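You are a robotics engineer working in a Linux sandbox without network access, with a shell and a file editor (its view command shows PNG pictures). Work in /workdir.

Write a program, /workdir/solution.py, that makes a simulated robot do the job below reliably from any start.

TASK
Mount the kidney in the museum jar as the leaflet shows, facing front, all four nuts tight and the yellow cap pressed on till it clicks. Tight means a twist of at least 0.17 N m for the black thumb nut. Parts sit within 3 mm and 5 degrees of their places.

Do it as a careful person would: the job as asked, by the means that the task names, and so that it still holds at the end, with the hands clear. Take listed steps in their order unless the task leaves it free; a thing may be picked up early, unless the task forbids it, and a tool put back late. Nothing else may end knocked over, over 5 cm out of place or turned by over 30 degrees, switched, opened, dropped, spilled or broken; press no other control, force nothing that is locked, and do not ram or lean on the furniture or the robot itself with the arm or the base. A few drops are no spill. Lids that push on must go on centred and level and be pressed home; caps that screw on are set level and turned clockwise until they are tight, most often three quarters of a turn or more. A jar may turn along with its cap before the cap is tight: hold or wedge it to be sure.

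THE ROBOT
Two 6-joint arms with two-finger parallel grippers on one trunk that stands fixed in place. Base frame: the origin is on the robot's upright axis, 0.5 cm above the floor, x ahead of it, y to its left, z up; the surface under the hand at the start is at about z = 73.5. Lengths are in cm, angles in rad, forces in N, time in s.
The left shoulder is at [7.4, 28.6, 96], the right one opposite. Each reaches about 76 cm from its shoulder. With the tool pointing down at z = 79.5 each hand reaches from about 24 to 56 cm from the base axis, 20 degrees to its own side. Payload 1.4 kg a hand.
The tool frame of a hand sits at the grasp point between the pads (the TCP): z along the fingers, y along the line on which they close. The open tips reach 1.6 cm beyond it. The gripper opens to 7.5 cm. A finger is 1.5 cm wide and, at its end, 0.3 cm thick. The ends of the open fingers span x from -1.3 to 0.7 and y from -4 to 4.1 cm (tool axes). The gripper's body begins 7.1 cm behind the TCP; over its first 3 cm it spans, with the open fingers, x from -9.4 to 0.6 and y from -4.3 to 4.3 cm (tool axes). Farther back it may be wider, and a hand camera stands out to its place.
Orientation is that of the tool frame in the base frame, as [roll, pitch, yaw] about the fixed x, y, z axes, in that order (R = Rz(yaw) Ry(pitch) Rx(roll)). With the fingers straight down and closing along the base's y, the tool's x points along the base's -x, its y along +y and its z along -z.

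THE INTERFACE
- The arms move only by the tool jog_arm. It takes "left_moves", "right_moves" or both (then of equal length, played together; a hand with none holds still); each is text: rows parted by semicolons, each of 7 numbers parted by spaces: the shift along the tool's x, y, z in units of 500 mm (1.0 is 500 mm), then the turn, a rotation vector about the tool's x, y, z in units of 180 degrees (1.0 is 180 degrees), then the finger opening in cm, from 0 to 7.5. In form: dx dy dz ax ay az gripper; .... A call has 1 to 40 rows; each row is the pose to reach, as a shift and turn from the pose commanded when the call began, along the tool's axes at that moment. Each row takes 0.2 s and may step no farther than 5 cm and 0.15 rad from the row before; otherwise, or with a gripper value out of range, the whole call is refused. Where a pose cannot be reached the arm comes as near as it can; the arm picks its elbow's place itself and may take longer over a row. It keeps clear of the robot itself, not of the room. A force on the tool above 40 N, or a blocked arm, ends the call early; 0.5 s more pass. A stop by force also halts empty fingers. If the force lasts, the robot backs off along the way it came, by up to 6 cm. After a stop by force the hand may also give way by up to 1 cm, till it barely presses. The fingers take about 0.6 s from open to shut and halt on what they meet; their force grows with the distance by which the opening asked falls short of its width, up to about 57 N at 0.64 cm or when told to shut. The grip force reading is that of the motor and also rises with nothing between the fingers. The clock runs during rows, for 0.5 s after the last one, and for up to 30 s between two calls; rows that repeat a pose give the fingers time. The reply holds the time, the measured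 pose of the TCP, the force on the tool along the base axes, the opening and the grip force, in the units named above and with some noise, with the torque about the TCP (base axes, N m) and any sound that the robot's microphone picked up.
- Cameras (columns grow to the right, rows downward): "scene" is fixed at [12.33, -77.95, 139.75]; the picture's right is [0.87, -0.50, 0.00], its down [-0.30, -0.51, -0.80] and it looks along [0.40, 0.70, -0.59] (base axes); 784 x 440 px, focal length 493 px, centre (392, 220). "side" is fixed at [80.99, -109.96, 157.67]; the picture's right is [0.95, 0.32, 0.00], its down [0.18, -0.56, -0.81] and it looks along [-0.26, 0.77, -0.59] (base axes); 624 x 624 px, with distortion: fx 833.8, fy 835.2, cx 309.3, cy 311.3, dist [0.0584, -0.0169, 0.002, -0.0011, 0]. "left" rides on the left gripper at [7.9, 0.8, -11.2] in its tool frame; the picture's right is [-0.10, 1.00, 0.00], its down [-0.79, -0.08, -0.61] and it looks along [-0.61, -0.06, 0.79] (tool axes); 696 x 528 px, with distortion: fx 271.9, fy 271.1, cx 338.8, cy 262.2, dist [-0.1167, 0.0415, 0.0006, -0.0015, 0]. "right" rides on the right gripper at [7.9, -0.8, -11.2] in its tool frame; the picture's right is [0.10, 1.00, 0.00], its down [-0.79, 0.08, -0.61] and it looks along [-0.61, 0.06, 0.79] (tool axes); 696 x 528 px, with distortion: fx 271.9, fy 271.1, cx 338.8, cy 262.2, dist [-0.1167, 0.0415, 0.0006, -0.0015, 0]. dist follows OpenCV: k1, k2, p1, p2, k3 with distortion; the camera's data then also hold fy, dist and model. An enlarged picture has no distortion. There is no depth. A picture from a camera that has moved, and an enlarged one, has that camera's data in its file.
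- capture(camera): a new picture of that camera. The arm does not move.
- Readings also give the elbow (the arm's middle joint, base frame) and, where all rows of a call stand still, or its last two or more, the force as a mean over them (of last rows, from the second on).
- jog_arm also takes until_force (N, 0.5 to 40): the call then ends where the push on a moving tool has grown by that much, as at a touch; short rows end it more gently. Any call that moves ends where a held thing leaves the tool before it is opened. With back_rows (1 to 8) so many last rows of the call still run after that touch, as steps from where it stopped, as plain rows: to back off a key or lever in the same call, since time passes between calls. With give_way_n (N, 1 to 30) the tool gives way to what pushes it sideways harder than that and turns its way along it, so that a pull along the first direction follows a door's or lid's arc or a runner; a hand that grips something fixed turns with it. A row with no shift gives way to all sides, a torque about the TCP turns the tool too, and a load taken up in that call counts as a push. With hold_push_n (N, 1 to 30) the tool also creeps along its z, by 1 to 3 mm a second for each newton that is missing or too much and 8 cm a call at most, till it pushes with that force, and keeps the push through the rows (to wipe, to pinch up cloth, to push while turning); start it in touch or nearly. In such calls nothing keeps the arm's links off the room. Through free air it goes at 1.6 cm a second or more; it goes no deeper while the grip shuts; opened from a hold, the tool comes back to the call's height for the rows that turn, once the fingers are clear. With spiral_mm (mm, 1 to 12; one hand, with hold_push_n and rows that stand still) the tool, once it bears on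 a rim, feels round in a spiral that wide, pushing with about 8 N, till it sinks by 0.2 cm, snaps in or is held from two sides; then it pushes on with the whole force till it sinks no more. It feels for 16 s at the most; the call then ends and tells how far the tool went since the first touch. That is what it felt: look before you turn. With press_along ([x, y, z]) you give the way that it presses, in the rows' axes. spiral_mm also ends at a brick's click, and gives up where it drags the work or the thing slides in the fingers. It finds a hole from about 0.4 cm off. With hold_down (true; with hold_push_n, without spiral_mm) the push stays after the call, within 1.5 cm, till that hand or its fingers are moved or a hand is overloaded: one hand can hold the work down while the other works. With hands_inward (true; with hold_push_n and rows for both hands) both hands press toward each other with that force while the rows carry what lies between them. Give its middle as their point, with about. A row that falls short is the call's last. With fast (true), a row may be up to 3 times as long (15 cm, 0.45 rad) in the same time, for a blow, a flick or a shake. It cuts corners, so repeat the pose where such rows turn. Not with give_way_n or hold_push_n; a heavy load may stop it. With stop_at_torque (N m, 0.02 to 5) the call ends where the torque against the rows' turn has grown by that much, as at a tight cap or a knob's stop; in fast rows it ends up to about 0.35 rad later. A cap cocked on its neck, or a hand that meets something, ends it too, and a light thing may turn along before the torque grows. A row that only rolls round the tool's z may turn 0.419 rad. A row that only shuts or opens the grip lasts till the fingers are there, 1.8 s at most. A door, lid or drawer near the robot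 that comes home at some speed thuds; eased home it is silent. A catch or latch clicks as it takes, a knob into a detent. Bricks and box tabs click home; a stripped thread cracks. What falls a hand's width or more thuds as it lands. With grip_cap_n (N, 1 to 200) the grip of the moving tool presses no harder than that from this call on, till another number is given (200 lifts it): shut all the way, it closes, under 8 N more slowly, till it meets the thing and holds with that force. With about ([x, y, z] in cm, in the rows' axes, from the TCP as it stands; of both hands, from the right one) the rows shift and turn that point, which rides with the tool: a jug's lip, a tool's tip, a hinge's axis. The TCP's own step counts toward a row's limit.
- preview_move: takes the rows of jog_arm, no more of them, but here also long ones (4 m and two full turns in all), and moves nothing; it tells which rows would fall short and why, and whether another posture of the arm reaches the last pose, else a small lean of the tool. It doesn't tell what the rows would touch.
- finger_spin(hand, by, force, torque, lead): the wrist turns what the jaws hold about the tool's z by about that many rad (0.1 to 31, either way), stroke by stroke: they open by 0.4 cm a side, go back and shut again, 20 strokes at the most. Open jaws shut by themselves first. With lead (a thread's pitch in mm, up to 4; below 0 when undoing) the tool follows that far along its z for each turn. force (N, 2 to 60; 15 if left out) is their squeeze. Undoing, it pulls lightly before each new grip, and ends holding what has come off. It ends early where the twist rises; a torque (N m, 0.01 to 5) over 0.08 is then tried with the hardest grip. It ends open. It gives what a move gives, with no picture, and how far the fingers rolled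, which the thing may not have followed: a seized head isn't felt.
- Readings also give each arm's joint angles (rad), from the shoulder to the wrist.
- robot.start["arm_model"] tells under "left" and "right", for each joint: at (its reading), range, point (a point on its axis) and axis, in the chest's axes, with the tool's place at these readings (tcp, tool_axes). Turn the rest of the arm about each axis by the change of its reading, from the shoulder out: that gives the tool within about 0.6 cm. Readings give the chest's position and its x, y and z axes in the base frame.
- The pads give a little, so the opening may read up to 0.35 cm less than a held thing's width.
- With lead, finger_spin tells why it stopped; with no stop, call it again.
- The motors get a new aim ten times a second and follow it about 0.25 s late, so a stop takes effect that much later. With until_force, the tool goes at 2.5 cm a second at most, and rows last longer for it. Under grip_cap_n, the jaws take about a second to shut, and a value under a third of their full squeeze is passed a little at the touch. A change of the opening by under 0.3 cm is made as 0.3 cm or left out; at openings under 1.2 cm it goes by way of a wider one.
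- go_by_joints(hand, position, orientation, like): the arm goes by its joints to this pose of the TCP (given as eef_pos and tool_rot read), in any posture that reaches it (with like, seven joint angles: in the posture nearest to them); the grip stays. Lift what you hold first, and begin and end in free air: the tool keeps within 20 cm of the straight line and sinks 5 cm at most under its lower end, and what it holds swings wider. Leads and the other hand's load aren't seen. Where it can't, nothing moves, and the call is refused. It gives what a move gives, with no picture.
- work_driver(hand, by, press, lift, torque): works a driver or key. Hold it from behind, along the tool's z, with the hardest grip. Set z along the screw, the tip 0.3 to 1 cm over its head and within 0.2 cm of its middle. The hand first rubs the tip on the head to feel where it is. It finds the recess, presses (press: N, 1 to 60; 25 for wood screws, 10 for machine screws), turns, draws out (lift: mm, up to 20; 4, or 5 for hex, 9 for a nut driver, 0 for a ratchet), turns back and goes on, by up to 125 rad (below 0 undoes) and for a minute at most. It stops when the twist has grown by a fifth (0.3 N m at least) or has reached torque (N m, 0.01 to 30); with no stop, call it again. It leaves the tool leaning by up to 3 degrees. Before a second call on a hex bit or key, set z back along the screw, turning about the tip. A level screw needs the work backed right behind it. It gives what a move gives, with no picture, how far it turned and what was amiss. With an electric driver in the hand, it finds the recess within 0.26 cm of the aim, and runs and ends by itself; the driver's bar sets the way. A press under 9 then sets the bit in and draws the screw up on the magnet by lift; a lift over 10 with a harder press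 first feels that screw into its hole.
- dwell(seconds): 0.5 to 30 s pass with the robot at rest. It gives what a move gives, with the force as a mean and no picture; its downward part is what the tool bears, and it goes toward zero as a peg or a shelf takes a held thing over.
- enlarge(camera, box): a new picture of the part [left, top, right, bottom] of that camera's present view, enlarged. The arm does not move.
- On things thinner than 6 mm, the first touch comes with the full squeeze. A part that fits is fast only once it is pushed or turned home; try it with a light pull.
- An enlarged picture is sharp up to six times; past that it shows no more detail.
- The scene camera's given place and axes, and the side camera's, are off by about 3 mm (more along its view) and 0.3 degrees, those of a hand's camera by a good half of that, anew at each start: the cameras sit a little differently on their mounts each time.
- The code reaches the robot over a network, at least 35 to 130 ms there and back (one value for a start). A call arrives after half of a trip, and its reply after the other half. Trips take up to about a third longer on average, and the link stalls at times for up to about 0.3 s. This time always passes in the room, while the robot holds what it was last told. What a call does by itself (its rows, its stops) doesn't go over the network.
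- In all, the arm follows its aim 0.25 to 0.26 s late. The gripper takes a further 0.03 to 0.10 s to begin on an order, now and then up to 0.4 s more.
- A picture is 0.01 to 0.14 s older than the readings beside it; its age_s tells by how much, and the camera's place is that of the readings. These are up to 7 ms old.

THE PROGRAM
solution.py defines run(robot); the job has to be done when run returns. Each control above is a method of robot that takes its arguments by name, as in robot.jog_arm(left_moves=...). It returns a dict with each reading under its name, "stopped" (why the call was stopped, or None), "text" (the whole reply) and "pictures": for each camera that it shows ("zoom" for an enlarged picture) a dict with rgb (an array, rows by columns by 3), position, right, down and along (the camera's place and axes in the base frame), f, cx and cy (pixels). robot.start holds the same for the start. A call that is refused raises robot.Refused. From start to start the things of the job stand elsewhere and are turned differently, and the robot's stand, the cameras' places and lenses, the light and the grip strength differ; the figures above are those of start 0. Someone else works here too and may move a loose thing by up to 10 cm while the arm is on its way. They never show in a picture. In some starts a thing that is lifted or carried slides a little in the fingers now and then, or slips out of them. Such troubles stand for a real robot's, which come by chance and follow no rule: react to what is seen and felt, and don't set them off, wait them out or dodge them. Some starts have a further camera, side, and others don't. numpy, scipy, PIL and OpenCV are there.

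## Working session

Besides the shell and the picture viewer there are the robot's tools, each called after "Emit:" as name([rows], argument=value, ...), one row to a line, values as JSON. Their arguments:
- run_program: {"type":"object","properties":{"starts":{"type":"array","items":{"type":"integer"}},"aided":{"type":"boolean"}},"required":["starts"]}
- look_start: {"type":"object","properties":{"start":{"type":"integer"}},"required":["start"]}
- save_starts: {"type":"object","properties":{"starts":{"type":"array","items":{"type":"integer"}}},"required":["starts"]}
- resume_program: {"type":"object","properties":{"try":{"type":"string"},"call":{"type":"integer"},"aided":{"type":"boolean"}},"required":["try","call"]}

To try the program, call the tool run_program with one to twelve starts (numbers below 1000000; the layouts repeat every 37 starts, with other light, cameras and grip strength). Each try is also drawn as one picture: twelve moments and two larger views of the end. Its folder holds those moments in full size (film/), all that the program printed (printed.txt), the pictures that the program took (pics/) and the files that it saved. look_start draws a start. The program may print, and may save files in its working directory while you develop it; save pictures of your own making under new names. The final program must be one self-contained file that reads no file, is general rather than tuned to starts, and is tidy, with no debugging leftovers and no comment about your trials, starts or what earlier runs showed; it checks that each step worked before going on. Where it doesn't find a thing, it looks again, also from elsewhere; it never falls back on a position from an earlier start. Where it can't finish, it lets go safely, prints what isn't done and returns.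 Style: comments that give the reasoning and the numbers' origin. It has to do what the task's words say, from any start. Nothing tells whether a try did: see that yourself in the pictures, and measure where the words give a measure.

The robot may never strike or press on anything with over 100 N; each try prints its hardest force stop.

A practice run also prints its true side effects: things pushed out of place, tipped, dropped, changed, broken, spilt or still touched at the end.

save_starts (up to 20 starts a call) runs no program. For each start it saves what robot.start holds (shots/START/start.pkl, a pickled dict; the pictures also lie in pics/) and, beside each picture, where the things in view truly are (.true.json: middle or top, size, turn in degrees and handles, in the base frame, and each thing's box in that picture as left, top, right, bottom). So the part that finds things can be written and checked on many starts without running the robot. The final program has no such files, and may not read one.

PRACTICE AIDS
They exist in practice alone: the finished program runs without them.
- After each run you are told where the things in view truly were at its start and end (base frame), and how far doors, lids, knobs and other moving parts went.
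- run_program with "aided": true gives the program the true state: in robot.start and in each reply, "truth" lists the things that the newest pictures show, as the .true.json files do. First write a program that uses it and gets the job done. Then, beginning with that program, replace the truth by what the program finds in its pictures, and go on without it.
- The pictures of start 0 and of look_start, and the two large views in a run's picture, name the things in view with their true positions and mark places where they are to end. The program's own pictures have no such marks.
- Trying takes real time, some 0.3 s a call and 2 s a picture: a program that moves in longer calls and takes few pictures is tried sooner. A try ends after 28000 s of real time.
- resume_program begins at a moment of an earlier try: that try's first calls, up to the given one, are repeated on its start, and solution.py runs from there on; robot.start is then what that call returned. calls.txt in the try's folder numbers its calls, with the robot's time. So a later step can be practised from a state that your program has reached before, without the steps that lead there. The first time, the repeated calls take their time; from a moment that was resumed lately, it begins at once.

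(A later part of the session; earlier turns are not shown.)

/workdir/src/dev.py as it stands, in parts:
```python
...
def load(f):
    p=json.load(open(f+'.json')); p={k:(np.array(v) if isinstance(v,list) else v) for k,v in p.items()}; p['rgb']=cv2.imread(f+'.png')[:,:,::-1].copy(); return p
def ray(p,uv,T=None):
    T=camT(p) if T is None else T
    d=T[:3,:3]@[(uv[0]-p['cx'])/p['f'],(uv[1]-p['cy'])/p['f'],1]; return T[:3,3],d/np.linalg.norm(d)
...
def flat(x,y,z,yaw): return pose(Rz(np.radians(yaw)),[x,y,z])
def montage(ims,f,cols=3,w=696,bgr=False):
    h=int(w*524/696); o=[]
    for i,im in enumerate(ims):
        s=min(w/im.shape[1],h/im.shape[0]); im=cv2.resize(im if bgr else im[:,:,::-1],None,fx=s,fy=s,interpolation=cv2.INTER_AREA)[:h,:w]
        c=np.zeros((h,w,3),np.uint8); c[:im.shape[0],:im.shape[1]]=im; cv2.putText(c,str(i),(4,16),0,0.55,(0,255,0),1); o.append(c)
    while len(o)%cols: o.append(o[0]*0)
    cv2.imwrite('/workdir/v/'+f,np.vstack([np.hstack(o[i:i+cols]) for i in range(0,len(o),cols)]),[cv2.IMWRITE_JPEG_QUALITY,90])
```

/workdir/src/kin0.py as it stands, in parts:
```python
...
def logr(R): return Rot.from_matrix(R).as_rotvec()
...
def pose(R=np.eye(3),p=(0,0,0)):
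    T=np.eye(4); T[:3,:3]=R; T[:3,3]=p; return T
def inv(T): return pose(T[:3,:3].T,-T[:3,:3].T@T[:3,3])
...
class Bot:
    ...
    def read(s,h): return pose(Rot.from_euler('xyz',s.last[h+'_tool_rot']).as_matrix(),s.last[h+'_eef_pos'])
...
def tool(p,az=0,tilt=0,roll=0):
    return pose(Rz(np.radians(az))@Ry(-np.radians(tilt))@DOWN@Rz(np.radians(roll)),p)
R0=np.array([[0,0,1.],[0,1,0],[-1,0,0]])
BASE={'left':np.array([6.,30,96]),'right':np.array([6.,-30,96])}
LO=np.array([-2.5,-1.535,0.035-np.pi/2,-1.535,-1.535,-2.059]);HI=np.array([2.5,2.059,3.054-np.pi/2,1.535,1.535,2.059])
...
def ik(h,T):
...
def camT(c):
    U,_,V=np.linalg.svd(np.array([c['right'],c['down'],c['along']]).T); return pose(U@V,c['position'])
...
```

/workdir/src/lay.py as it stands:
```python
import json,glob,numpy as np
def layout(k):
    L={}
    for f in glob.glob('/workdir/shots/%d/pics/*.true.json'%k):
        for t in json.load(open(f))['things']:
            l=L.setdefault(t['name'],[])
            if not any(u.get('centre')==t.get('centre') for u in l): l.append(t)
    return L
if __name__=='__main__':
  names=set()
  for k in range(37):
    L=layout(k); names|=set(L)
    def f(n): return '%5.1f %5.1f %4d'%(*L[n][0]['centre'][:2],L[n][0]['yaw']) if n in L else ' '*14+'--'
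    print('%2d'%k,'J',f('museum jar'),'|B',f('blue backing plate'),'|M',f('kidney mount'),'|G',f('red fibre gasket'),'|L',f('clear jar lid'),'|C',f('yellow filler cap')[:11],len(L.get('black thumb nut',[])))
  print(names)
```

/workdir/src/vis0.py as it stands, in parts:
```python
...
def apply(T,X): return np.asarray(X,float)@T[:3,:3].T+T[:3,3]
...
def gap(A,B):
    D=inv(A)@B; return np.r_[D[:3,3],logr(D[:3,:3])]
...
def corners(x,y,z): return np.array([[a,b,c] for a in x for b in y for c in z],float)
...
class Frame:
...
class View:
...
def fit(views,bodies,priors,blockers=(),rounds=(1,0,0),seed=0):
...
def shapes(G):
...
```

Emit:
run_program(starts=[8,15,16,18,19,24,25,27], aided=true)

```text
start 8: the program ran to its end; ended at 6 s after 5 calls; force stops 0; side effects: none; picture: runs/007_start8/film.png
truly, at the start (base frame, cm): blue backing plate middle [78.3, 15.1, 80.2], turned -123.0 degrees; kidney mount middle [72.4, 18.9, 80.2], turned -123.0 degrees; red fibre gasket middle [53.7, 22.7, 75.4], turned -71.0 degrees; clear jar lid middle [66.0, -27.1, 75.3], turned 146.0 degrees; black thumb nut middle [47.2, -15.0, 74.5], turned 40.0 degrees; black thumb nut middle [45.0, -22.9, 74.5], turned -2.0 degrees; black thumb nut middle [50.8, -21.3, 74.5], turned -1.0 degrees; black thumb nut middle [46.1, -27.2, 74.5], turned -1.0 degrees; yellow filler cap middle [51.2, -47.4, 74.6], turned -131.0 degrees; gasket rest middle [53.7, 22.7, 74.5], turned -71.0 degrees
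truly, at the end (base frame, cm): blue backing plate middle [78.3, 15.1, 80.2], turned -123.0 degrees; kidney mount middle [72.4, 18.9, 80.2], turned -123.0 degrees; red fibre gasket middle [53.7, 22.7, 75.4], turned -71.0 degrees; clear jar lid middle [66.0, -27.1, 75.3], turned 146.0 degrees; black thumb nut middle [47.2, -15.0, 74.5], turned 40.0 degrees; black thumb nut middle [45.0, -22.9, 74.5], turned -2.0 degrees; black thumb nut middle [50.8, -21.3, 74.5], turned -1.0 degrees; black thumb nut middle [46.1, -27.2, 74.5], turned -1.0 degrees; yellow filler cap middle [51.2, -47.4, 74.6], turned -131.0 degrees; gasket rest middle [53.7, 22.7, 74.5], turned -71.0 degrees

start 15: the program ran to its end; ended at 6 s after 5 calls; force stops 0; side effects: none; picture: runs/007_start15/film.png
truly, at the start (base frame, cm): blue backing plate middle [75.7, 19.1, 81.1], turned -74.0 degrees; kidney mount middle [68.9, 17.2, 81.0], turned -74.0 degrees; red fibre gasket middle [51.7, 24.3, 76.3], turned -101.0 degrees; clear jar lid middle [58.5, -29.7, 76.1], turned 81.0 degrees; black thumb nut middle [50.5, -20.9, 75.4], turned -17.0 degrees; black thumb nut middle [40.0, -9.7, 75.4], turned -46.0 degrees; black thumb nut middle [44.2, -15.4, 75.4], turned -179.0 degrees; black thumb nut middle [42.1, -28.1, 75.4], turned 104.0 degrees; yellow filler cap middle [47.7, -28.9, 75.5], turned 136.0 degrees; molar tooth middle [50.6, -62.7, 78.0], turned -103.0 degrees; incisor tooth middle [49.3, -68.4, 78.3], turned -103.0 degrees; premolar tooth middle [48.0, -74.0, 78.1], turned -103.0 degrees; gasket rest middle [51.7, 24.3, 75.4], turned -101.0 degrees; canine tooth middle [57.1, -64.2, 78.5], turned -103.0 degrees; tooth holder middle [51.9,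 -71.9, 76.5], turned -103.0 degrees; molar tooth middle [55.8, -69.8, 78.0], turned -103.0 degrees
truly, at the end (base frame, cm): blue backing plate middle [75.7, 19.1, 81.1], turned -74.0 degrees; kidney mount middle [68.9, 17.2, 81.0], turned -74.0 degrees; red fibre gasket middle [51.7, 24.3, 76.3], turned -101.0 degrees; clear jar lid middle [58.5, -29.7, 76.1], turned 81.0 degrees; black thumb nut middle [50.5, -20.9, 75.4], turned -17.0 degrees; black thumb nut middle [40.0, -9.7, 75.4], turned -46.0 degrees; black thumb nut middle [44.2, -15.4, 75.4], turned -179.0 degrees; black thumb nut middle [42.1, -28.1, 75.4], turned 104.0 degrees; yellow filler cap middle [47.7, -28.9, 75.5], turned 136.0 degrees; gasket rest middle [51.7, 24.3, 75.4], turned -101.0 degrees

start 16: the program ran to its end; ended at 6 s after 5 calls; force stops 0; side effects: none; picture: runs/007_start16/film.png
truly, at the start (base frame, cm): blue backing plate middle [66.9, 26.4, 80.3], turned -75.0 degrees; kidney mount middle [60.1, 24.6, 80.3], turned -75.0 degrees; red fibre gasket middle [44.0, 21.8, 75.5], turned -93.0 degrees; clear jar lid middle [57.0, -23.7, 75.3], turned 91.0 degrees; black thumb nut middle [47.1, -19.2, 74.6], turned 151.0 degrees; black thumb nut middle [32.3, -21.9, 74.6], turned 40.0 degrees; black thumb nut middle [39.9, -9.1, 74.6], turned 87.0 degrees; black thumb nut middle [38.9, -20.3, 74.6], turned -24.0 degrees; yellow filler cap middle [32.0, -16.8, 74.7], turned -97.0 degrees; molar tooth middle [54.1, -58.0, 77.2], turned -93.0 degrees; gasket rest middle [44.0, 21.8, 74.6], turned -93.0 degrees; incisor tooth middle [53.9, -63.8, 77.5], turned -93.0 degrees; premolar tooth middle [53.6, -69.6, 77.3], turned -93.0 degrees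; canine tooth middle [60.7, -58.3, 77.7], turned -93.0 degrees
truly, at the end (base frame, cm): blue backing plate middle [66.9, 26.4, 80.3], turned -75.0 degrees; kidney mount middle [60.1, 24.6, 80.3], turned -75.0 degrees; red fibre gasket middle [44.0, 21.8, 75.5], turned -93.0 degrees; clear jar lid middle [57.0, -23.7, 75.3], turned 91.0 degrees; black thumb nut middle [47.1, -19.2, 74.6], turned 151.0 degrees; black thumb nut middle [32.3, -21.9, 74.6], turned 40.0 degrees; black thumb nut middle [39.9, -9.1, 74.6], turned 87.0 degrees; black thumb nut middle [38.9, -20.3, 74.6], turned -24.0 degrees; yellow filler cap middle [32.0, -16.8, 74.7], turned -97.0 degrees; gasket rest middle [44.0, 21.8, 74.6], turned -93.0 degrees; museum jar middle [51.1, 1.5, 82.2], turned -93.0 degrees

start 18: the program ran to its end; ended at 6 s after 5 calls; force stops 0; side effects: none; picture: runs/007_start18/film.png
truly, at the start (base frame, cm): blue backing plate middle [67.7, 11.7, 80.5], turned -75.0 degrees; kidney mount middle [60.9, 9.8, 80.5], turned -75.0 degrees; red fibre gasket middle [42.1, 13.2, 75.7], turned -107.0 degrees; clear jar lid middle [37.7, -6.7, 75.5], turned -104.0 degrees; black thumb nut middle [45.4, -31.3, 74.8], turned 156.0 degrees; black thumb nut middle [29.2, -28.4, 74.8], turned -9.0 degrees; black thumb nut middle [47.0, -20.6, 74.8], turned -39.0 degrees; black thumb nut middle [52.5, -26.2, 74.8], turned 15.0 degrees; yellow filler cap middle [37.6, -24.5, 74.9], turned -173.0 degrees; molar tooth middle [44.3, -66.5, 77.4], turned -103.0 degrees; incisor tooth middle [43.0, -72.2, 77.7], turned -103.0 degrees; canine tooth middle [50.8, -68.0, 78.0], turned -103.0 degrees; gasket rest middle [42.1, 13.2, 74.8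], turned -107.0 degrees; premolar tooth middle [41.7, -77.8, 77.6], turned -103.0 degrees; molar tooth middle [49.4, -73.7, 77.4], turned -103.0 degrees; tooth holder middle [45.6, -75.7, 75.9], turned -103.0 degrees
truly, at the end (base frame, cm): blue backing plate middle [67.7, 11.7, 80.5], turned -75.0 degrees; kidney mount middle [60.9, 9.8, 80.5], turned -75.0 degrees; red fibre gasket middle [42.1, 13.2, 75.7], turned -107.0 degrees; clear jar lid middle [37.7, -6.7, 75.5], turned -104.0 degrees; black thumb nut middle [45.4, -31.3, 74.8], turned 156.0 degrees; black thumb nut middle [29.2, -28.4, 74.8], turned -9.0 degrees; black thumb nut middle [47.0, -20.6, 74.8], turned -39.0 degrees; black thumb nut middle [52.5, -26.2, 74.8], turned 15.0 degrees; yellow filler cap middle [37.6, -24.5, 74.9], turned -173.0 degrees; gasket rest middle [42.1, 13.2, 74.8], turned -107.0 degrees; museum jar middle [52.2, -7.5, 82.5], turned -103.0 degrees

start 19: the program ran to its end; ended at 6 s after 5 calls; force stops 0; side effects: none; picture: runs/007_start19/film.png
truly, at the start (base frame, cm): blue backing plate middle [62.5, 22.5, 80.8], turned -121.0 degrees; kidney mount middle [56.4, 26.1, 80.7], turned -121.0 degrees; red fibre gasket middle [41.8, 29.9, 76.0], turned -87.0 degrees; clear jar lid middle [50.5, -28.2, 75.8], turned 55.0 degrees; black thumb nut middle [33.9, -4.6, 75.1], turned -24.0 degrees; black thumb nut middle [47.6, -11.8, 75.1], turned -36.0 degrees; black thumb nut middle [38.4, -10.8, 75.1], turned 18.0 degrees; black thumb nut middle [32.0, -13.4, 75.1], turned 7.0 degrees; yellow filler cap middle [38.2, -17.7, 75.2], turned 24.0 degrees; molar tooth middle [49.4, -54.8, 77.7], turned -96.0 degrees; incisor tooth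 middle [48.8, -60.5, 78.0], turned -96.0 degrees; gasket rest middle [41.8, 29.9, 75.1], turned -87.0 degrees; premolar tooth middle [48.2, -66.3, 77.8], turned -96.0 degrees; canine tooth middle [55.9, -55.4, 78.2], turned -96.0 degrees; molar tooth middle [55.4, -61.2, 77.7], turned -96.0 degrees; tooth holder middle [51.8, -63.8, 76.2], turned -96.0 degrees
truly, at the end (base frame, cm): blue backing plate middle [62.5, 22.5, 80.8], turned -121.0 degrees; kidney mount middle [56.4, 26.1, 80.7], turned -121.0 degrees; red fibre gasket middle [41.8, 29.9, 76.0], turned -87.0 degrees; clear jar lid middle [50.5, -28.2, 75.8], turned 55.0 degrees; black thumb nut middle [33.9, -4.6, 75.1], turned -24.0 degrees; black thumb nut middle [47.6, -11.8, 75.1], turned -36.0 degrees; black thumb nut middle [38.4, -10.8, 75.1], turned 18.0 degrees; black thumb nut middle [32.0, -13.4, 75.1], turned 7.0 degrees; yellow filler cap middle [38.2, -17.7, 75.2], turned 24.0 degrees; gasket rest middle [41.8, 29.9, 75.1], turned -87.0 degrees; museum jar middle [49.6, 4.8, 82.7], turned -96.0 degrees

start 24: the program ran to its end; ended at 6 s after 5 calls; force stops 0; side effects: none; picture: runs/007_start24/film.png
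truly, at the start (base frame, cm): blue backing plate middle [70.4, 12.4, 81.0], turned -106.0 degrees; kidney mount middle [63.6, 14.3, 81.0], turned -106.0 degrees; red fibre gasket middle [47.0, 20.7, 76.2], turned -101.0 degrees; clear jar lid middle [65.1, -31.9, 76.0], turned 27.0 degrees; black thumb nut middle [39.7, -17.4, 75.3], turned 1.0 degrees; black thumb nut middle [45.1, -26.7, 75.3], turned 2.0 degrees; black thumb nut middle [45.0, -10.2, 75.3], turned -38.0 degrees; black thumb nut middle [38.4, -22.5, 75.3], turned -4.0 degrees; yellow filler cap middle [44.0, -20.4, 75.4], turned 91.0 degrees; gasket rest middle [47.0, 20.7, 75.3], turned -101.0 degrees
truly, at the end (base frame, cm): blue backing plate middle [70.4, 12.4, 81.0], turned -106.0 degrees; kidney mount middle [63.6, 14.3, 81.0], turned -106.0 degrees; red fibre gasket middle [47.0, 20.7, 76.2], turned -101.0 degrees; clear jar lid middle [65.1, -31.9, 76.0], turned 27.0 degrees; black thumb nut middle [39.7, -17.4, 75.3], turned 1.0 degrees; black thumb nut middle [45.1, -26.7, 75.3], turned 2.0 degrees; black thumb nut middle [45.0, -10.2, 75.3], turned -38.0 degrees; black thumb nut middle [38.4, -22.5, 75.3], turned -4.0 degrees; yellow filler cap middle [44.0, -20.4, 75.4], turned 91.0 degrees; gasket rest middle [47.0, 20.7, 75.3], turned -101.0 degrees

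start 25: the program ran to its end; ended at 6 s after 5 calls; force stops 0; side effects: none; picture: runs/007_start25/film.png
truly, at the start (base frame, cm): blue backing plate middle [59.1, 38.9, 80.8], turned -69.0 degrees; kidney mount middle [52.5, 36.3, 80.7], turned -69.0 degrees; red fibre gasket middle [33.2, 39.1, 76.0], turned -59.0 degrees; clear jar lid middle [61.5, -12.0, 75.8], turned 169.0 degrees; black thumb nut middle [33.9, -0.4, 75.1], turned 14.0 degrees; black thumb nut middle [39.1, -9.2, 75.1], turned 35.0 degrees; black thumb nut middle [31.7, 5.7, 75.1], turned 134.0 degrees; black thumb nut middle [49.2, -15.5, 75.1], turned -147.0 degrees; yellow filler cap middle [49.6, -24.9, 75.2], turned -57.0 degrees; gasket rest middle [33.2, 39.1, 75.1], turned -59.0 degrees; molar tooth middle [63.9, -44.5, 77.7], turned -81.0 degrees; incisor tooth middle [64.9, -50.3, 78.0], turned -81.0 degrees; premolar tooth middle [65.8, -56.0, 77.8], turned -81.0 degrees
truly, at the end (base frame, cm): blue backing plate middle [59.1, 38.9, 80.8], turned -69.0 degrees; kidney mount middle [52.5, 36.3, 80.7], turned -69.0 degrees; red fibre gasket middle [33.2, 39.1, 76.0], turned -59.0 degrees; clear jar lid middle [61.5, -12.0, 75.8], turned 169.0 degrees; black thumb nut middle [33.9, -0.4, 75.1], turned 14.0 degrees; black thumb nut middle [39.1, -9.2, 75.1], turned 35.0 degrees; black thumb nut middle [31.7, 5.7, 75.1], turned 134.0 degrees; black thumb nut middle [49.2, -15.5, 75.1], turned -147.0 degrees; yellow filler cap middle [49.6, -24.9, 75.2], turned -57.0 degrees; museum jar middle [49.0, 13.1, 82.7], turned -81.0 degrees; gasket rest middle [33.2, 39.1, 75.1], turned -59.0 degrees

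start 27: the program ran to its end; ended at 6 s after 5 calls; force stops 0; side effects: none; picture: runs/007_start27/film.png
truly, at the start (base frame, cm): blue backing plate middle [71.6, 31.9, 81.2], turned -78.0 degrees; kidney mount middle [64.6, 30.5, 81.1], turned -78.0 degrees; red fibre gasket middle [50.5, 27.3, 76.4], turned -75.0 degrees; clear jar lid middle [62.6, -20.6, 76.2], turned 165.0 degrees; black thumb nut middle [41.3, -9.3, 75.5], turned 22.0 degrees; black thumb nut middle [45.9, -12.9, 75.5], turned 15.0 degrees; black thumb nut middle [41.8, 2.9, 75.5], turned -7.0 degrees; black thumb nut middle [52.1, -8.1, 75.5], turned 2.0 degrees; yellow filler cap middle [38.6, -22.4, 75.6], turned 154.0 degrees; molar tooth middle [61.6, -53.8, 78.1], turned -94.0 degrees; gasket rest middle [50.5, 27.3, 75.5], turned -75.0 degrees; incisor tooth middle [61.2, -59.6, 78.4], turned -94.0 degrees; premolar tooth middle [60.9, -65.4, 78.2], turned -94.0 degrees
truly, at the end (base frame, cm): blue backing plate middle [71.6, 31.9, 81.2], turned -78.0 degrees; kidney mount middle [64.6, 30.5, 81.1], turned -78.0 degrees; red fibre gasket middle [50.5, 27.3, 76.4], turned -75.0 degrees; clear jar lid middle [62.6, -20.6, 76.2], turned 165.0 degrees; black thumb nut middle [41.3, -9.3, 75.5], turned 22.0 degrees; black thumb nut middle [45.9, -12.9, 75.5], turned 15.0 degrees; black thumb nut middle [41.8, 2.9, 75.5], turned -7.0 degrees; black thumb nut middle [52.1, -8.1, 75.5], turned 2.0 degrees; yellow filler cap middle [38.6, -22.4, 75.6], turned 154.0 degrees; gasket rest middle [50.5, 27.3, 75.5], turned -75.0 degrees
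```

```bash
cd /workdir && cat > /tmp/t.py <<'E'
import sys; sys.path.insert(0,'src')
from dev import *
ims=[]
for k in (8,15,18,24,27):
    ims+=[p['rgb'] for p in pickle.load(open('runs/007_start%d/data.pkl'%k,'rb'))]
montage(ims,'a.jpg',3,560)
E
python3 /tmp/t.py
```

```text
(no output)
```

View /workdir/v/a.jpg

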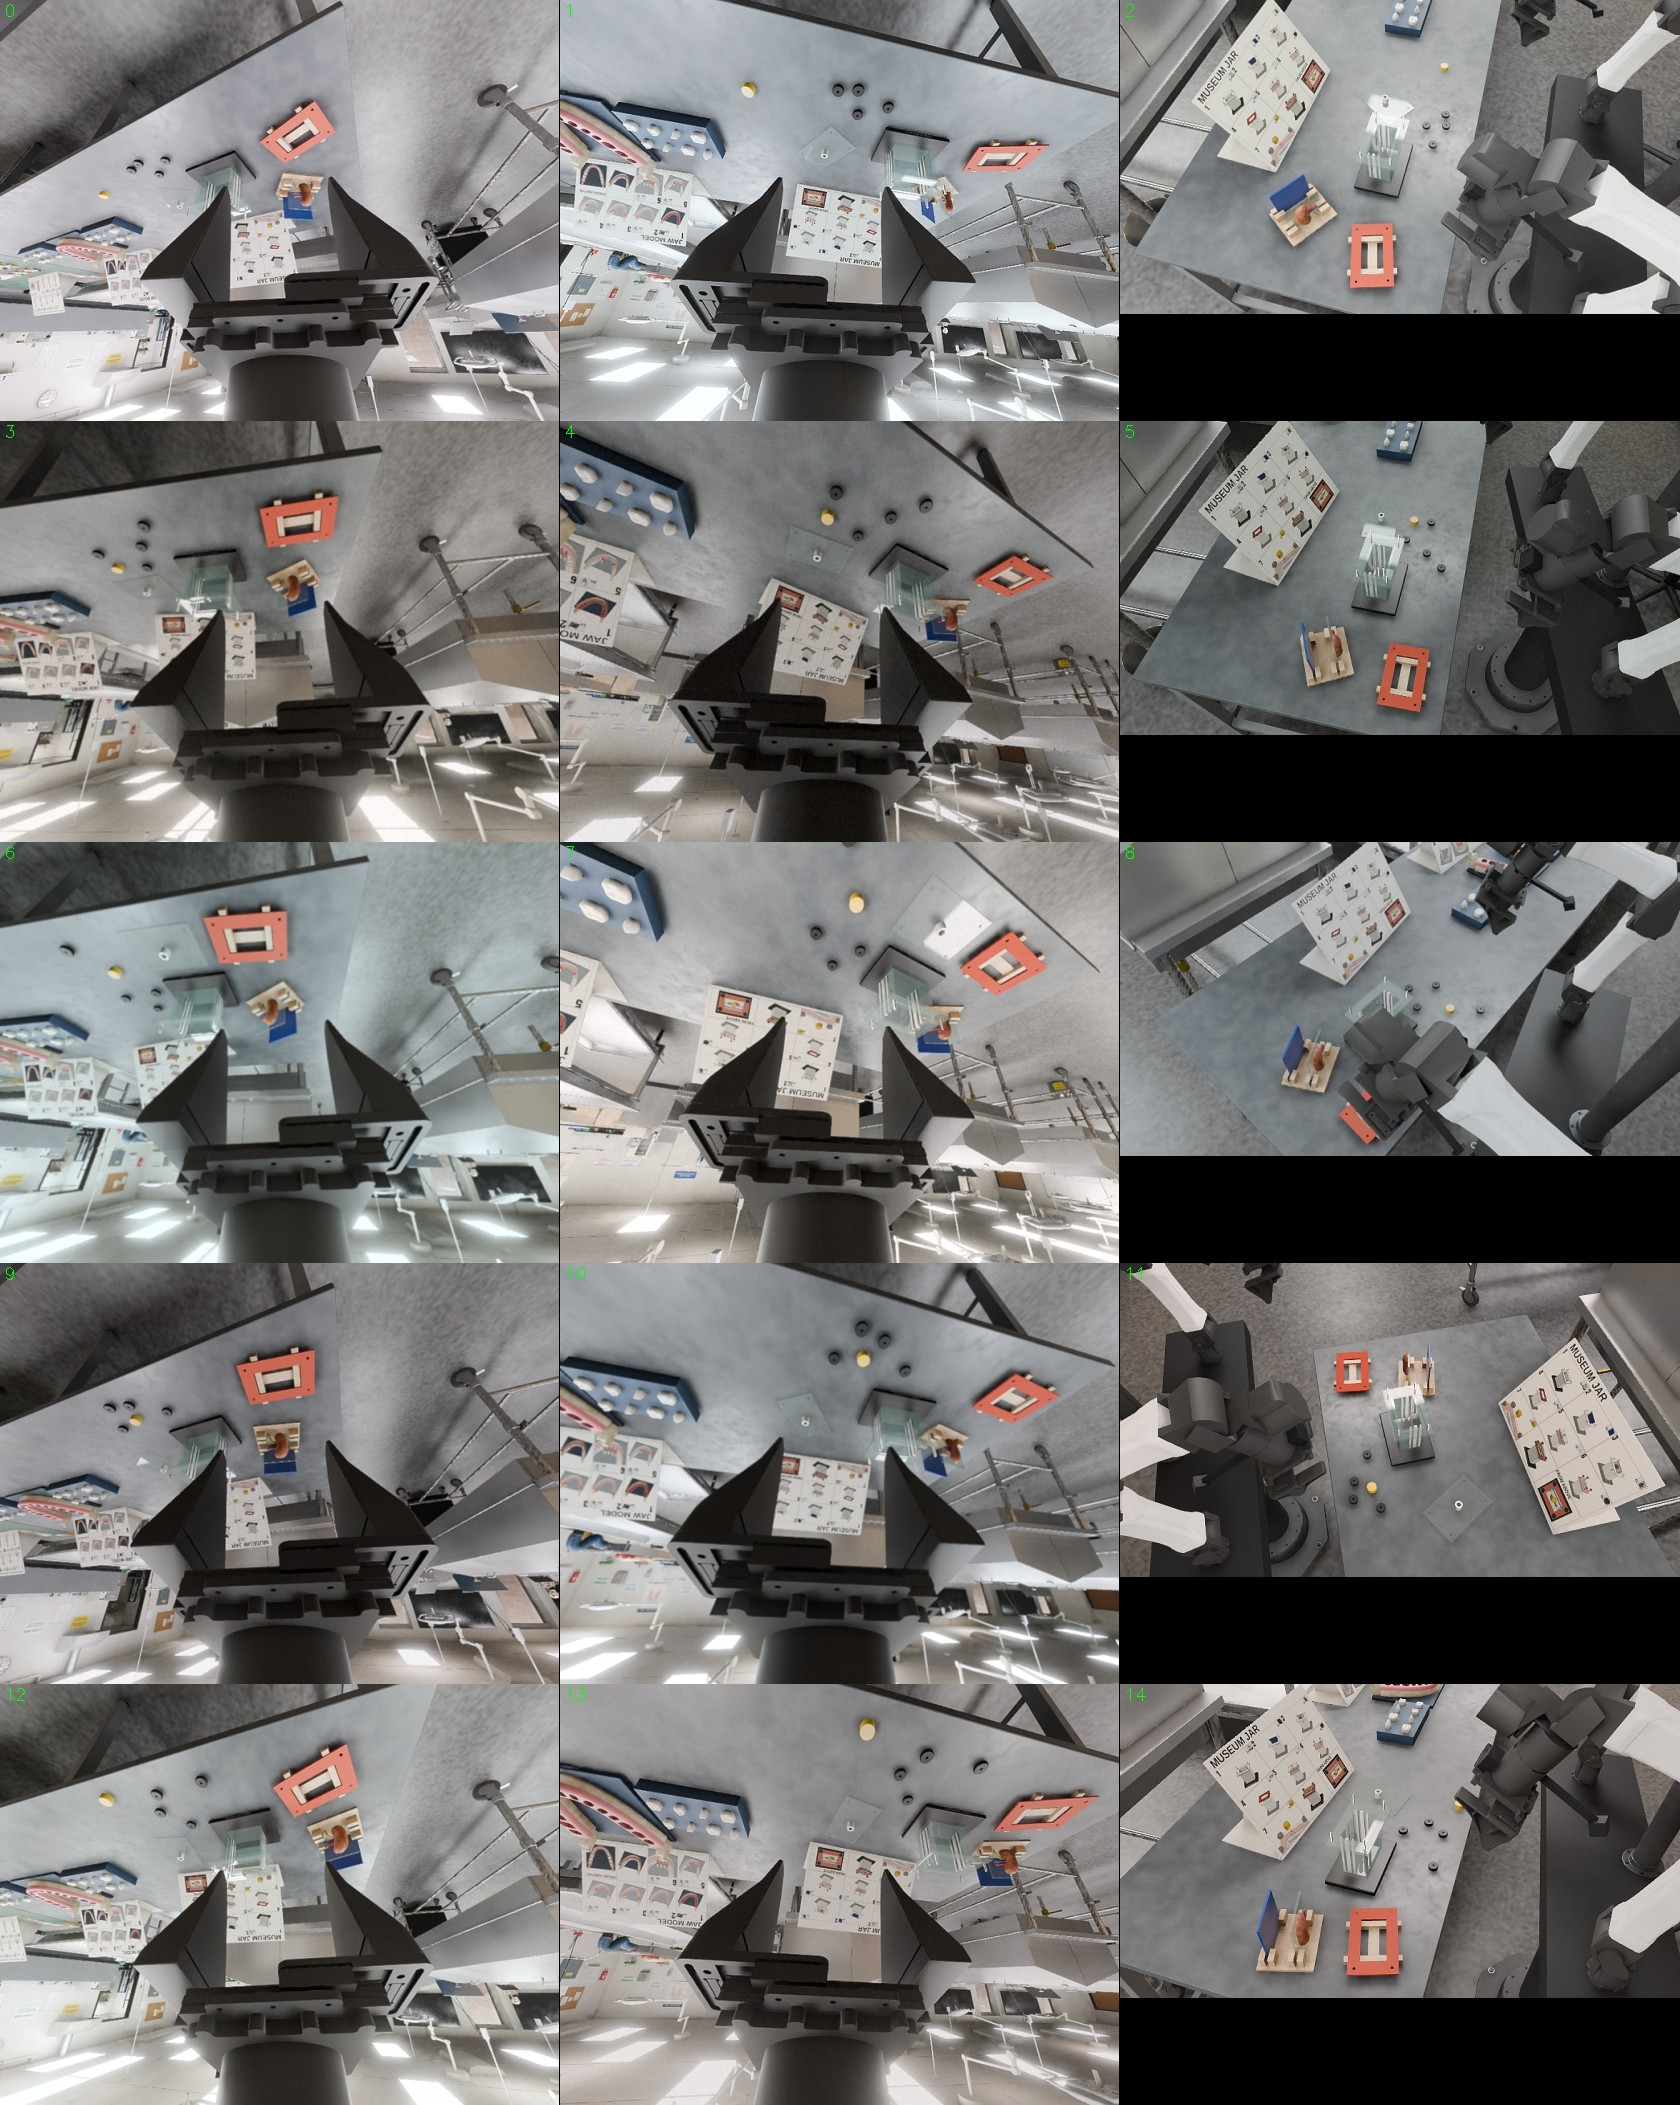

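```bash
cd /workdir && cat > /tmp/t.py <<'E'
import sys; sys.path.insert(0,'src')
from dev import *
from lay import layout
exec(open('/workdir/src/vis0.py').read())
S=shapes(G)
JX={15:(58.05,-3.56,-103),27:(59.7,5.8,-94),16:(51.1,1.5,-93),18:(52.2,-7.5,-103),19:(49.6,4.8,-96),25:(49,13.1,-81)}
for k,uv in((8,(1385-1120,165)),(24,(1408-1120,1436-1263))):
    p=pickle.load(open('runs/007_start%d/data.pkl'%k,'rb'))[2]; z=layout(k)['clear jar lid'][0]['foot_top_z'][0]
    o,d=ray(p,np.array(uv)*784/560); X=o+d*(z+1.2-o[2])/d[2]; best=[]
    for yaw in (-105,-95,-85):
        B=Frame(flat(X[0],X[1],z,yaw),None,S['jar']); v=View(p,Frame(camT(p)))
        obs=fit([v],[B],{B:[1,1,1e-5,1e-5,1e-5,.08]},(),(1,.4,0,0)); best.append((obs[0]['q'].mean(),B.T[0,3],B.T[1,3],np.degrees(logr(B.T[:3,:3])[2])))
    print(k,np.array(max(best))); JX[k]=max(best)[1:]
out={}
for k in range(37):
    L=layout(k); z=L['black thumb nut'][0]['foot_top_z'][0]; g=lambda n,i=0:(*L[n][i]['centre'][:2],L[n][i]['yaw'])
    f=lambda v,dz=0:flat(v[0],v[1],z+dz,v[2])
    out[k]=dict(z=z,jar=f(JX[k] if k in JX else g('museum jar')),holder=f(g('blue backing plate'))@pose(p=[0,-3.6,0]),gasket=f(g('red fibre gasket'),1.4),lid=f(g('clear jar lid')),cap=f(g('yellow filler cap')),nuts=[f(g('black thumb nut',i)) for i in range(4)])
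pickle.dump(out,open('v/lay.pkl','wb'))
for n in('holder','gasket','lid','cap'):
    A=np.array([gap(o['jar'],o[n])[[0,1,5]]*[1,1,57.3] for o in out.values()]); print(n,A.min(0),A.max(0),np.median(A,0))
A=np.array([gap(o['jar'],n)[[0,1]] for o in out.values() for n in o['nuts']]); print(A.min(0),A.max(0))
im=np.full((900,1100,3),255,np.uint8)
def P(X): return (np.c_[450+X[:,0]*10,400-X[:,1]*8*1.0*10/8]).astype(np.int32)
for o in out.values():
    W=inv(o['jar'])
    for n,(a,b),c in(('jar',(9,6.5),(0,0,0)),('holder',(7,6),(200,0,0)),('gasket',(8.2,6.2),(0,0,220)),('lid',(8.2,5.3),(0,160,0)),('cap',(1,1),(0,200,220))):
        cv2.polylines(im,[P(apply(W@o[n],corners([-a,a],[-b,b],[0])[[0,1,3,2]]))],True,c,1)
    for n in o['nuts']: cv2.circle(im,tuple(P(apply(W@n,[[0,0,0]]))[0].tolist()),12,(60,60,60),1)
    for h in BASE: cv2.circle(im,tuple(P(apply(W,[BASE[h]]))[0].tolist()),4,(200,0,200),-1)
cv2.imwrite('v/a.png',im)
E
python3 /tmp/t.py
```

```text
8 [  0.64  58.69  -3.84 -87.78]
24 [  0.67  57.95  -6.98 -92.9 ]
holder [-25.87   2.4  -39.  ] [-14.34  17.8   29.  ] [-21.07   8.2   -1.  ]
gasket [-30.15 -15.39 -37.  ] [-17.9   -3.61  32.  ] [-25.72 -12.21   0.  ]
lid [  -3.29  -14.31 -179.01] [ 33.98  16.95 173.01] [25.55  6.82  5.  ]
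cap [  14.11  -19.8  -176.11] [ 43.24  -0.48 155.01] [ 31.4  -10.84   8.  ]
[  2.02 -20.61] [29.87  5.36]
```

View /workdir/v/a.png

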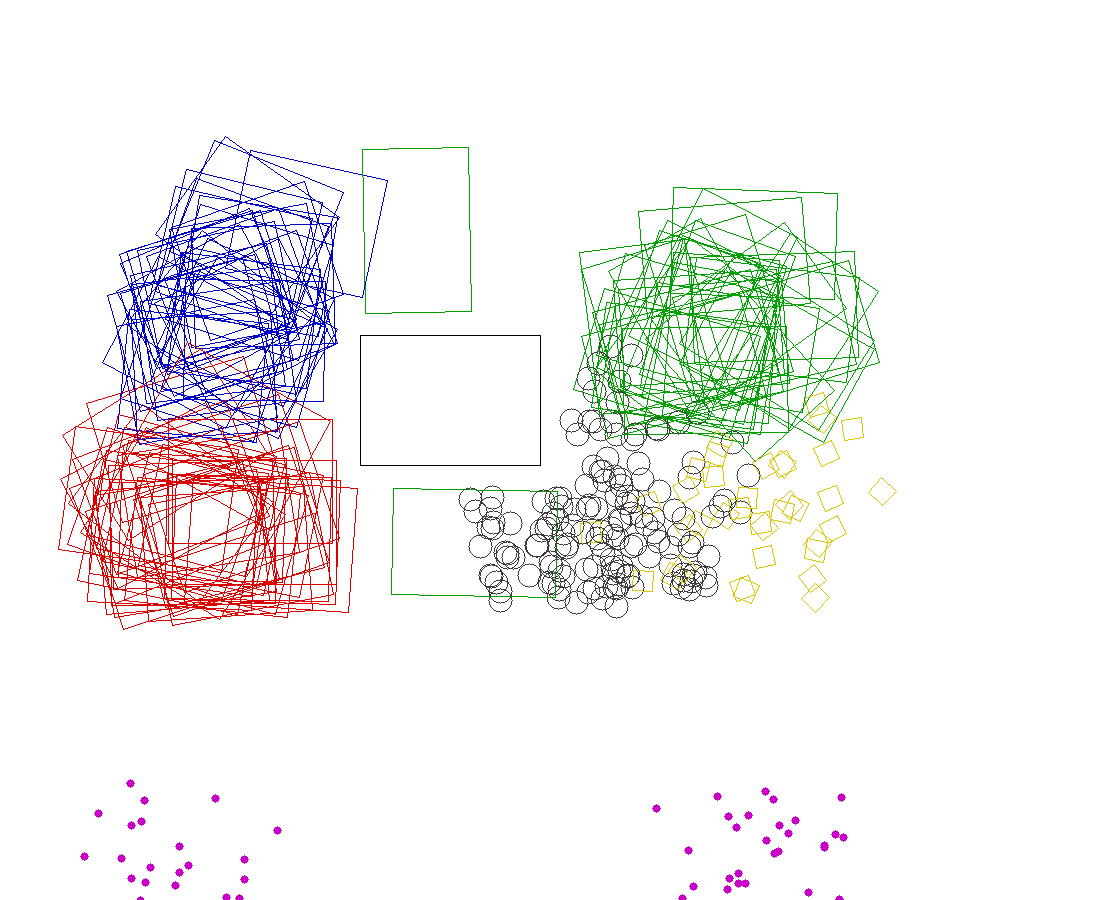

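```bash
cd /workdir && cat > src/feas.py <<'E'
from dev import *
L=pickle.load(open('v/lay.pkl','rb'))
def ikv(h,T):
    R=T[...,:3,:3]@R0.T; W=T[...,:3,3]-R@[16.63,0,-4.4]-BASE[h]
    a1=np.arctan2(W[...,1],W[...,0]); c,s=np.cos(a1)[...,None],np.sin(a1)[...,None]
    X=c*R[...,0,:]+s*R[...,1,:]; Y=-s*R[...,0,:]+c*R[...,1,:]; Z=R[...,2,:]
    a5=np.arcsin(Y[...,0].clip(-1,1)); P=np.arctan2(-Z[...,0],X[...,0]); a6=np.arctan2(-Y[...,2],Y[...,1])
    r=np.hypot(W[...,0],W[...,1])-2-7.4*np.cos(P); u=W[...,2]+7.4*np.sin(P)
    L1,L2=26.4,np.hypot(24.5,6); d=np.hypot(r,u); c=((d*d-L1*L1-L2*L2)/(2*L1*L2)).clip(-1,1)
    e=np.arccos(c); a2=np.arctan2(r,u)-np.arctan2(L2*np.sin(e),L1+L2*c); a3=e-np.arctan2(24.5,6)
    a=np.stack([a1,a2,a3,P-a2-a3,a5,a6],-1)
    return a,np.minimum(np.minimum(a-LO,HI-a).min(-1)*10,L1+L2-d)
def grasp(phi,flip,x,z=10.2):
    p=np.radians(phi); zz=np.array([np.sin(p),0,-np.cos(p)]); y=np.array([0,flip,0.]); return pose(np.array([np.cross(y,zz),y,zz]).T,[x,0,z])
if __name__=='__main__':
  T=tool([45,10,90],10,30,25); print(ik('left',T),ikv('left',T))
  PH=np.arange(-80,81,10)
  for k,o in L.items():
    s='%2d'%k
    for h in('left','right'):
      for what,Ps in(('J',[o['jar']@pose(p=[0,2.15,z]) for z in(3.5,9,14.8)]),('H',[o['holder']@pose(p=[0,3.6,z]) for z in(.8,5)])):
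        Ps=np.array(Ps); t=''
        for ph in PH:
            m=max(ikv(h,Ps@grasp(ph,f,x))[1].min() for f in(1,-1) for x in([-3.8] if ph>30 else [3.8] if ph<-30 else[-3.8,0,3.8]))
            t+='.' if m<0 else str(min(9,int(m*2)))
        s+=' | %s%s %s'%(h[0],what,t)
    print(s)
E
cd /workdir && python3 src/feas.py
```

```text
[-0.58  0.47  0.02  0.68  0.35 -0.25] (array([-0.58,  0.47,  0.02,  0.68,  0.35, -0.25]), np.float64(8.541391647019413))
 0 | lJ .............2155 | lH ................. | rJ 4797432.......... | rH .................
 1 | lJ ..............599 | lH .........01269985 | rJ ................. | rH .................
 2 | lJ .............2244 | lH ................. | rJ 4422............. | rH .................
 3 | lJ ..........1248985 | lH ................. | rJ 4230............. | rH .................
 4 | lJ ..........0269986 | lH ................. | rJ 0................ | rH .................
 5 | lJ ............29999 | lH .......0489999986 | rJ ................. | rH .................
 6 | lJ ...............01 | lH ................. | rJ 5................ | rH .................
 7 | lJ ...........244674 | lH ................. | rJ 689411........... | rH .................
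 8 | lJ ................4 | lH ................. | rJ ................. | rH .................
 9 | lJ ................1 | lH ................. | rJ ................. | rH .................
10 | lJ ............14463 | lH ................. | rJ 585110........... | rH .................
11 | lJ ............11285 | lH ...........1..... | rJ 4799533.......... | rH 73...............
12 | lJ ...............13 | lH ................. | rJ 5899621.......... | rH .................
13 | lJ ...........005997 | lH ..........2236975 | rJ 3520............. | rH .................
14 | lJ ................. | lH ................. | rJ 794.............. | rH .................
15 | lJ ................. | lH ................. | rJ 782.............. | rH .................
16 | lJ ............24563 | lH ................. | rJ 687211........... | rH .................
17 | lJ ...........124985 | lH ................. | rJ 4432............. | rH .................
18 | lJ ................. | lH ...............05 | rJ 6898310.......... | rH .................
19 | lJ ............13462 | lH 23321............ | rJ 8994............. | rH 40...............
20 | lJ .............1433 | lH ................. | rJ 58412............ | rH .................
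21 | lJ ............0.176 | lH ................. | rJ 21............... | rH 960..............
22 | lJ ................5 | lH ................. | rJ 4230............. | rH .................
23 | lJ ................4 | lH ................. | rJ 366642........... | rH .................
24 | lJ ................. | lH ................. | rJ 31............... | rH .................
25 | lJ .........02567963 | lH ................. | rJ 61............... | rH .................
26 | lJ ..........1434440 | lH .145676431....... | rJ 1................ | rH .................
27 | lJ ................. | lH ................. | rJ 2................ | rH .................
28 | lJ ...............12 | lH ................. | rJ 698300........... | rH .................
29 | lJ ............13274 | lH ................. | rJ 5797321.......... | rH 9992.............
30 | lJ ..............0.4 | lH ................. | rJ 478433........... | rH 1................
31 | lJ ................. | lH ................. | rJ 587222........... | rH .................
32 | lJ ..........0225985 | lH 36996543......... | rJ 45330............ | rH 62...............
33 | lJ ................3 | lH ................. | rJ 2687552.......... | rH 99970............
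34 | lJ .............1342 | lH 4796332.......... | rJ 894.............. | rH .................
35 | lJ ...............12 | lH ................. | rJ ................. | rH .................
36 | lJ ...............12 | lH ................. | rJ 793.............. | rH .................
```

```bash
cd /workdir && cat > /tmp/t.py <<'E'
import sys; sys.path.insert(0,'src')
from dev import *
P=pickle.load(open('runs/005_start0/data.pkl','rb'))[1][:27]+pickle.load(open('runs/006_start0/data.pkl','rb'))[:20]
montage([P[i]['rgb'] for i in(0,6,31,32,34,35)],'a.jpg',3,660)
E
python3 /tmp/t.py
```

```text
(no output)
```

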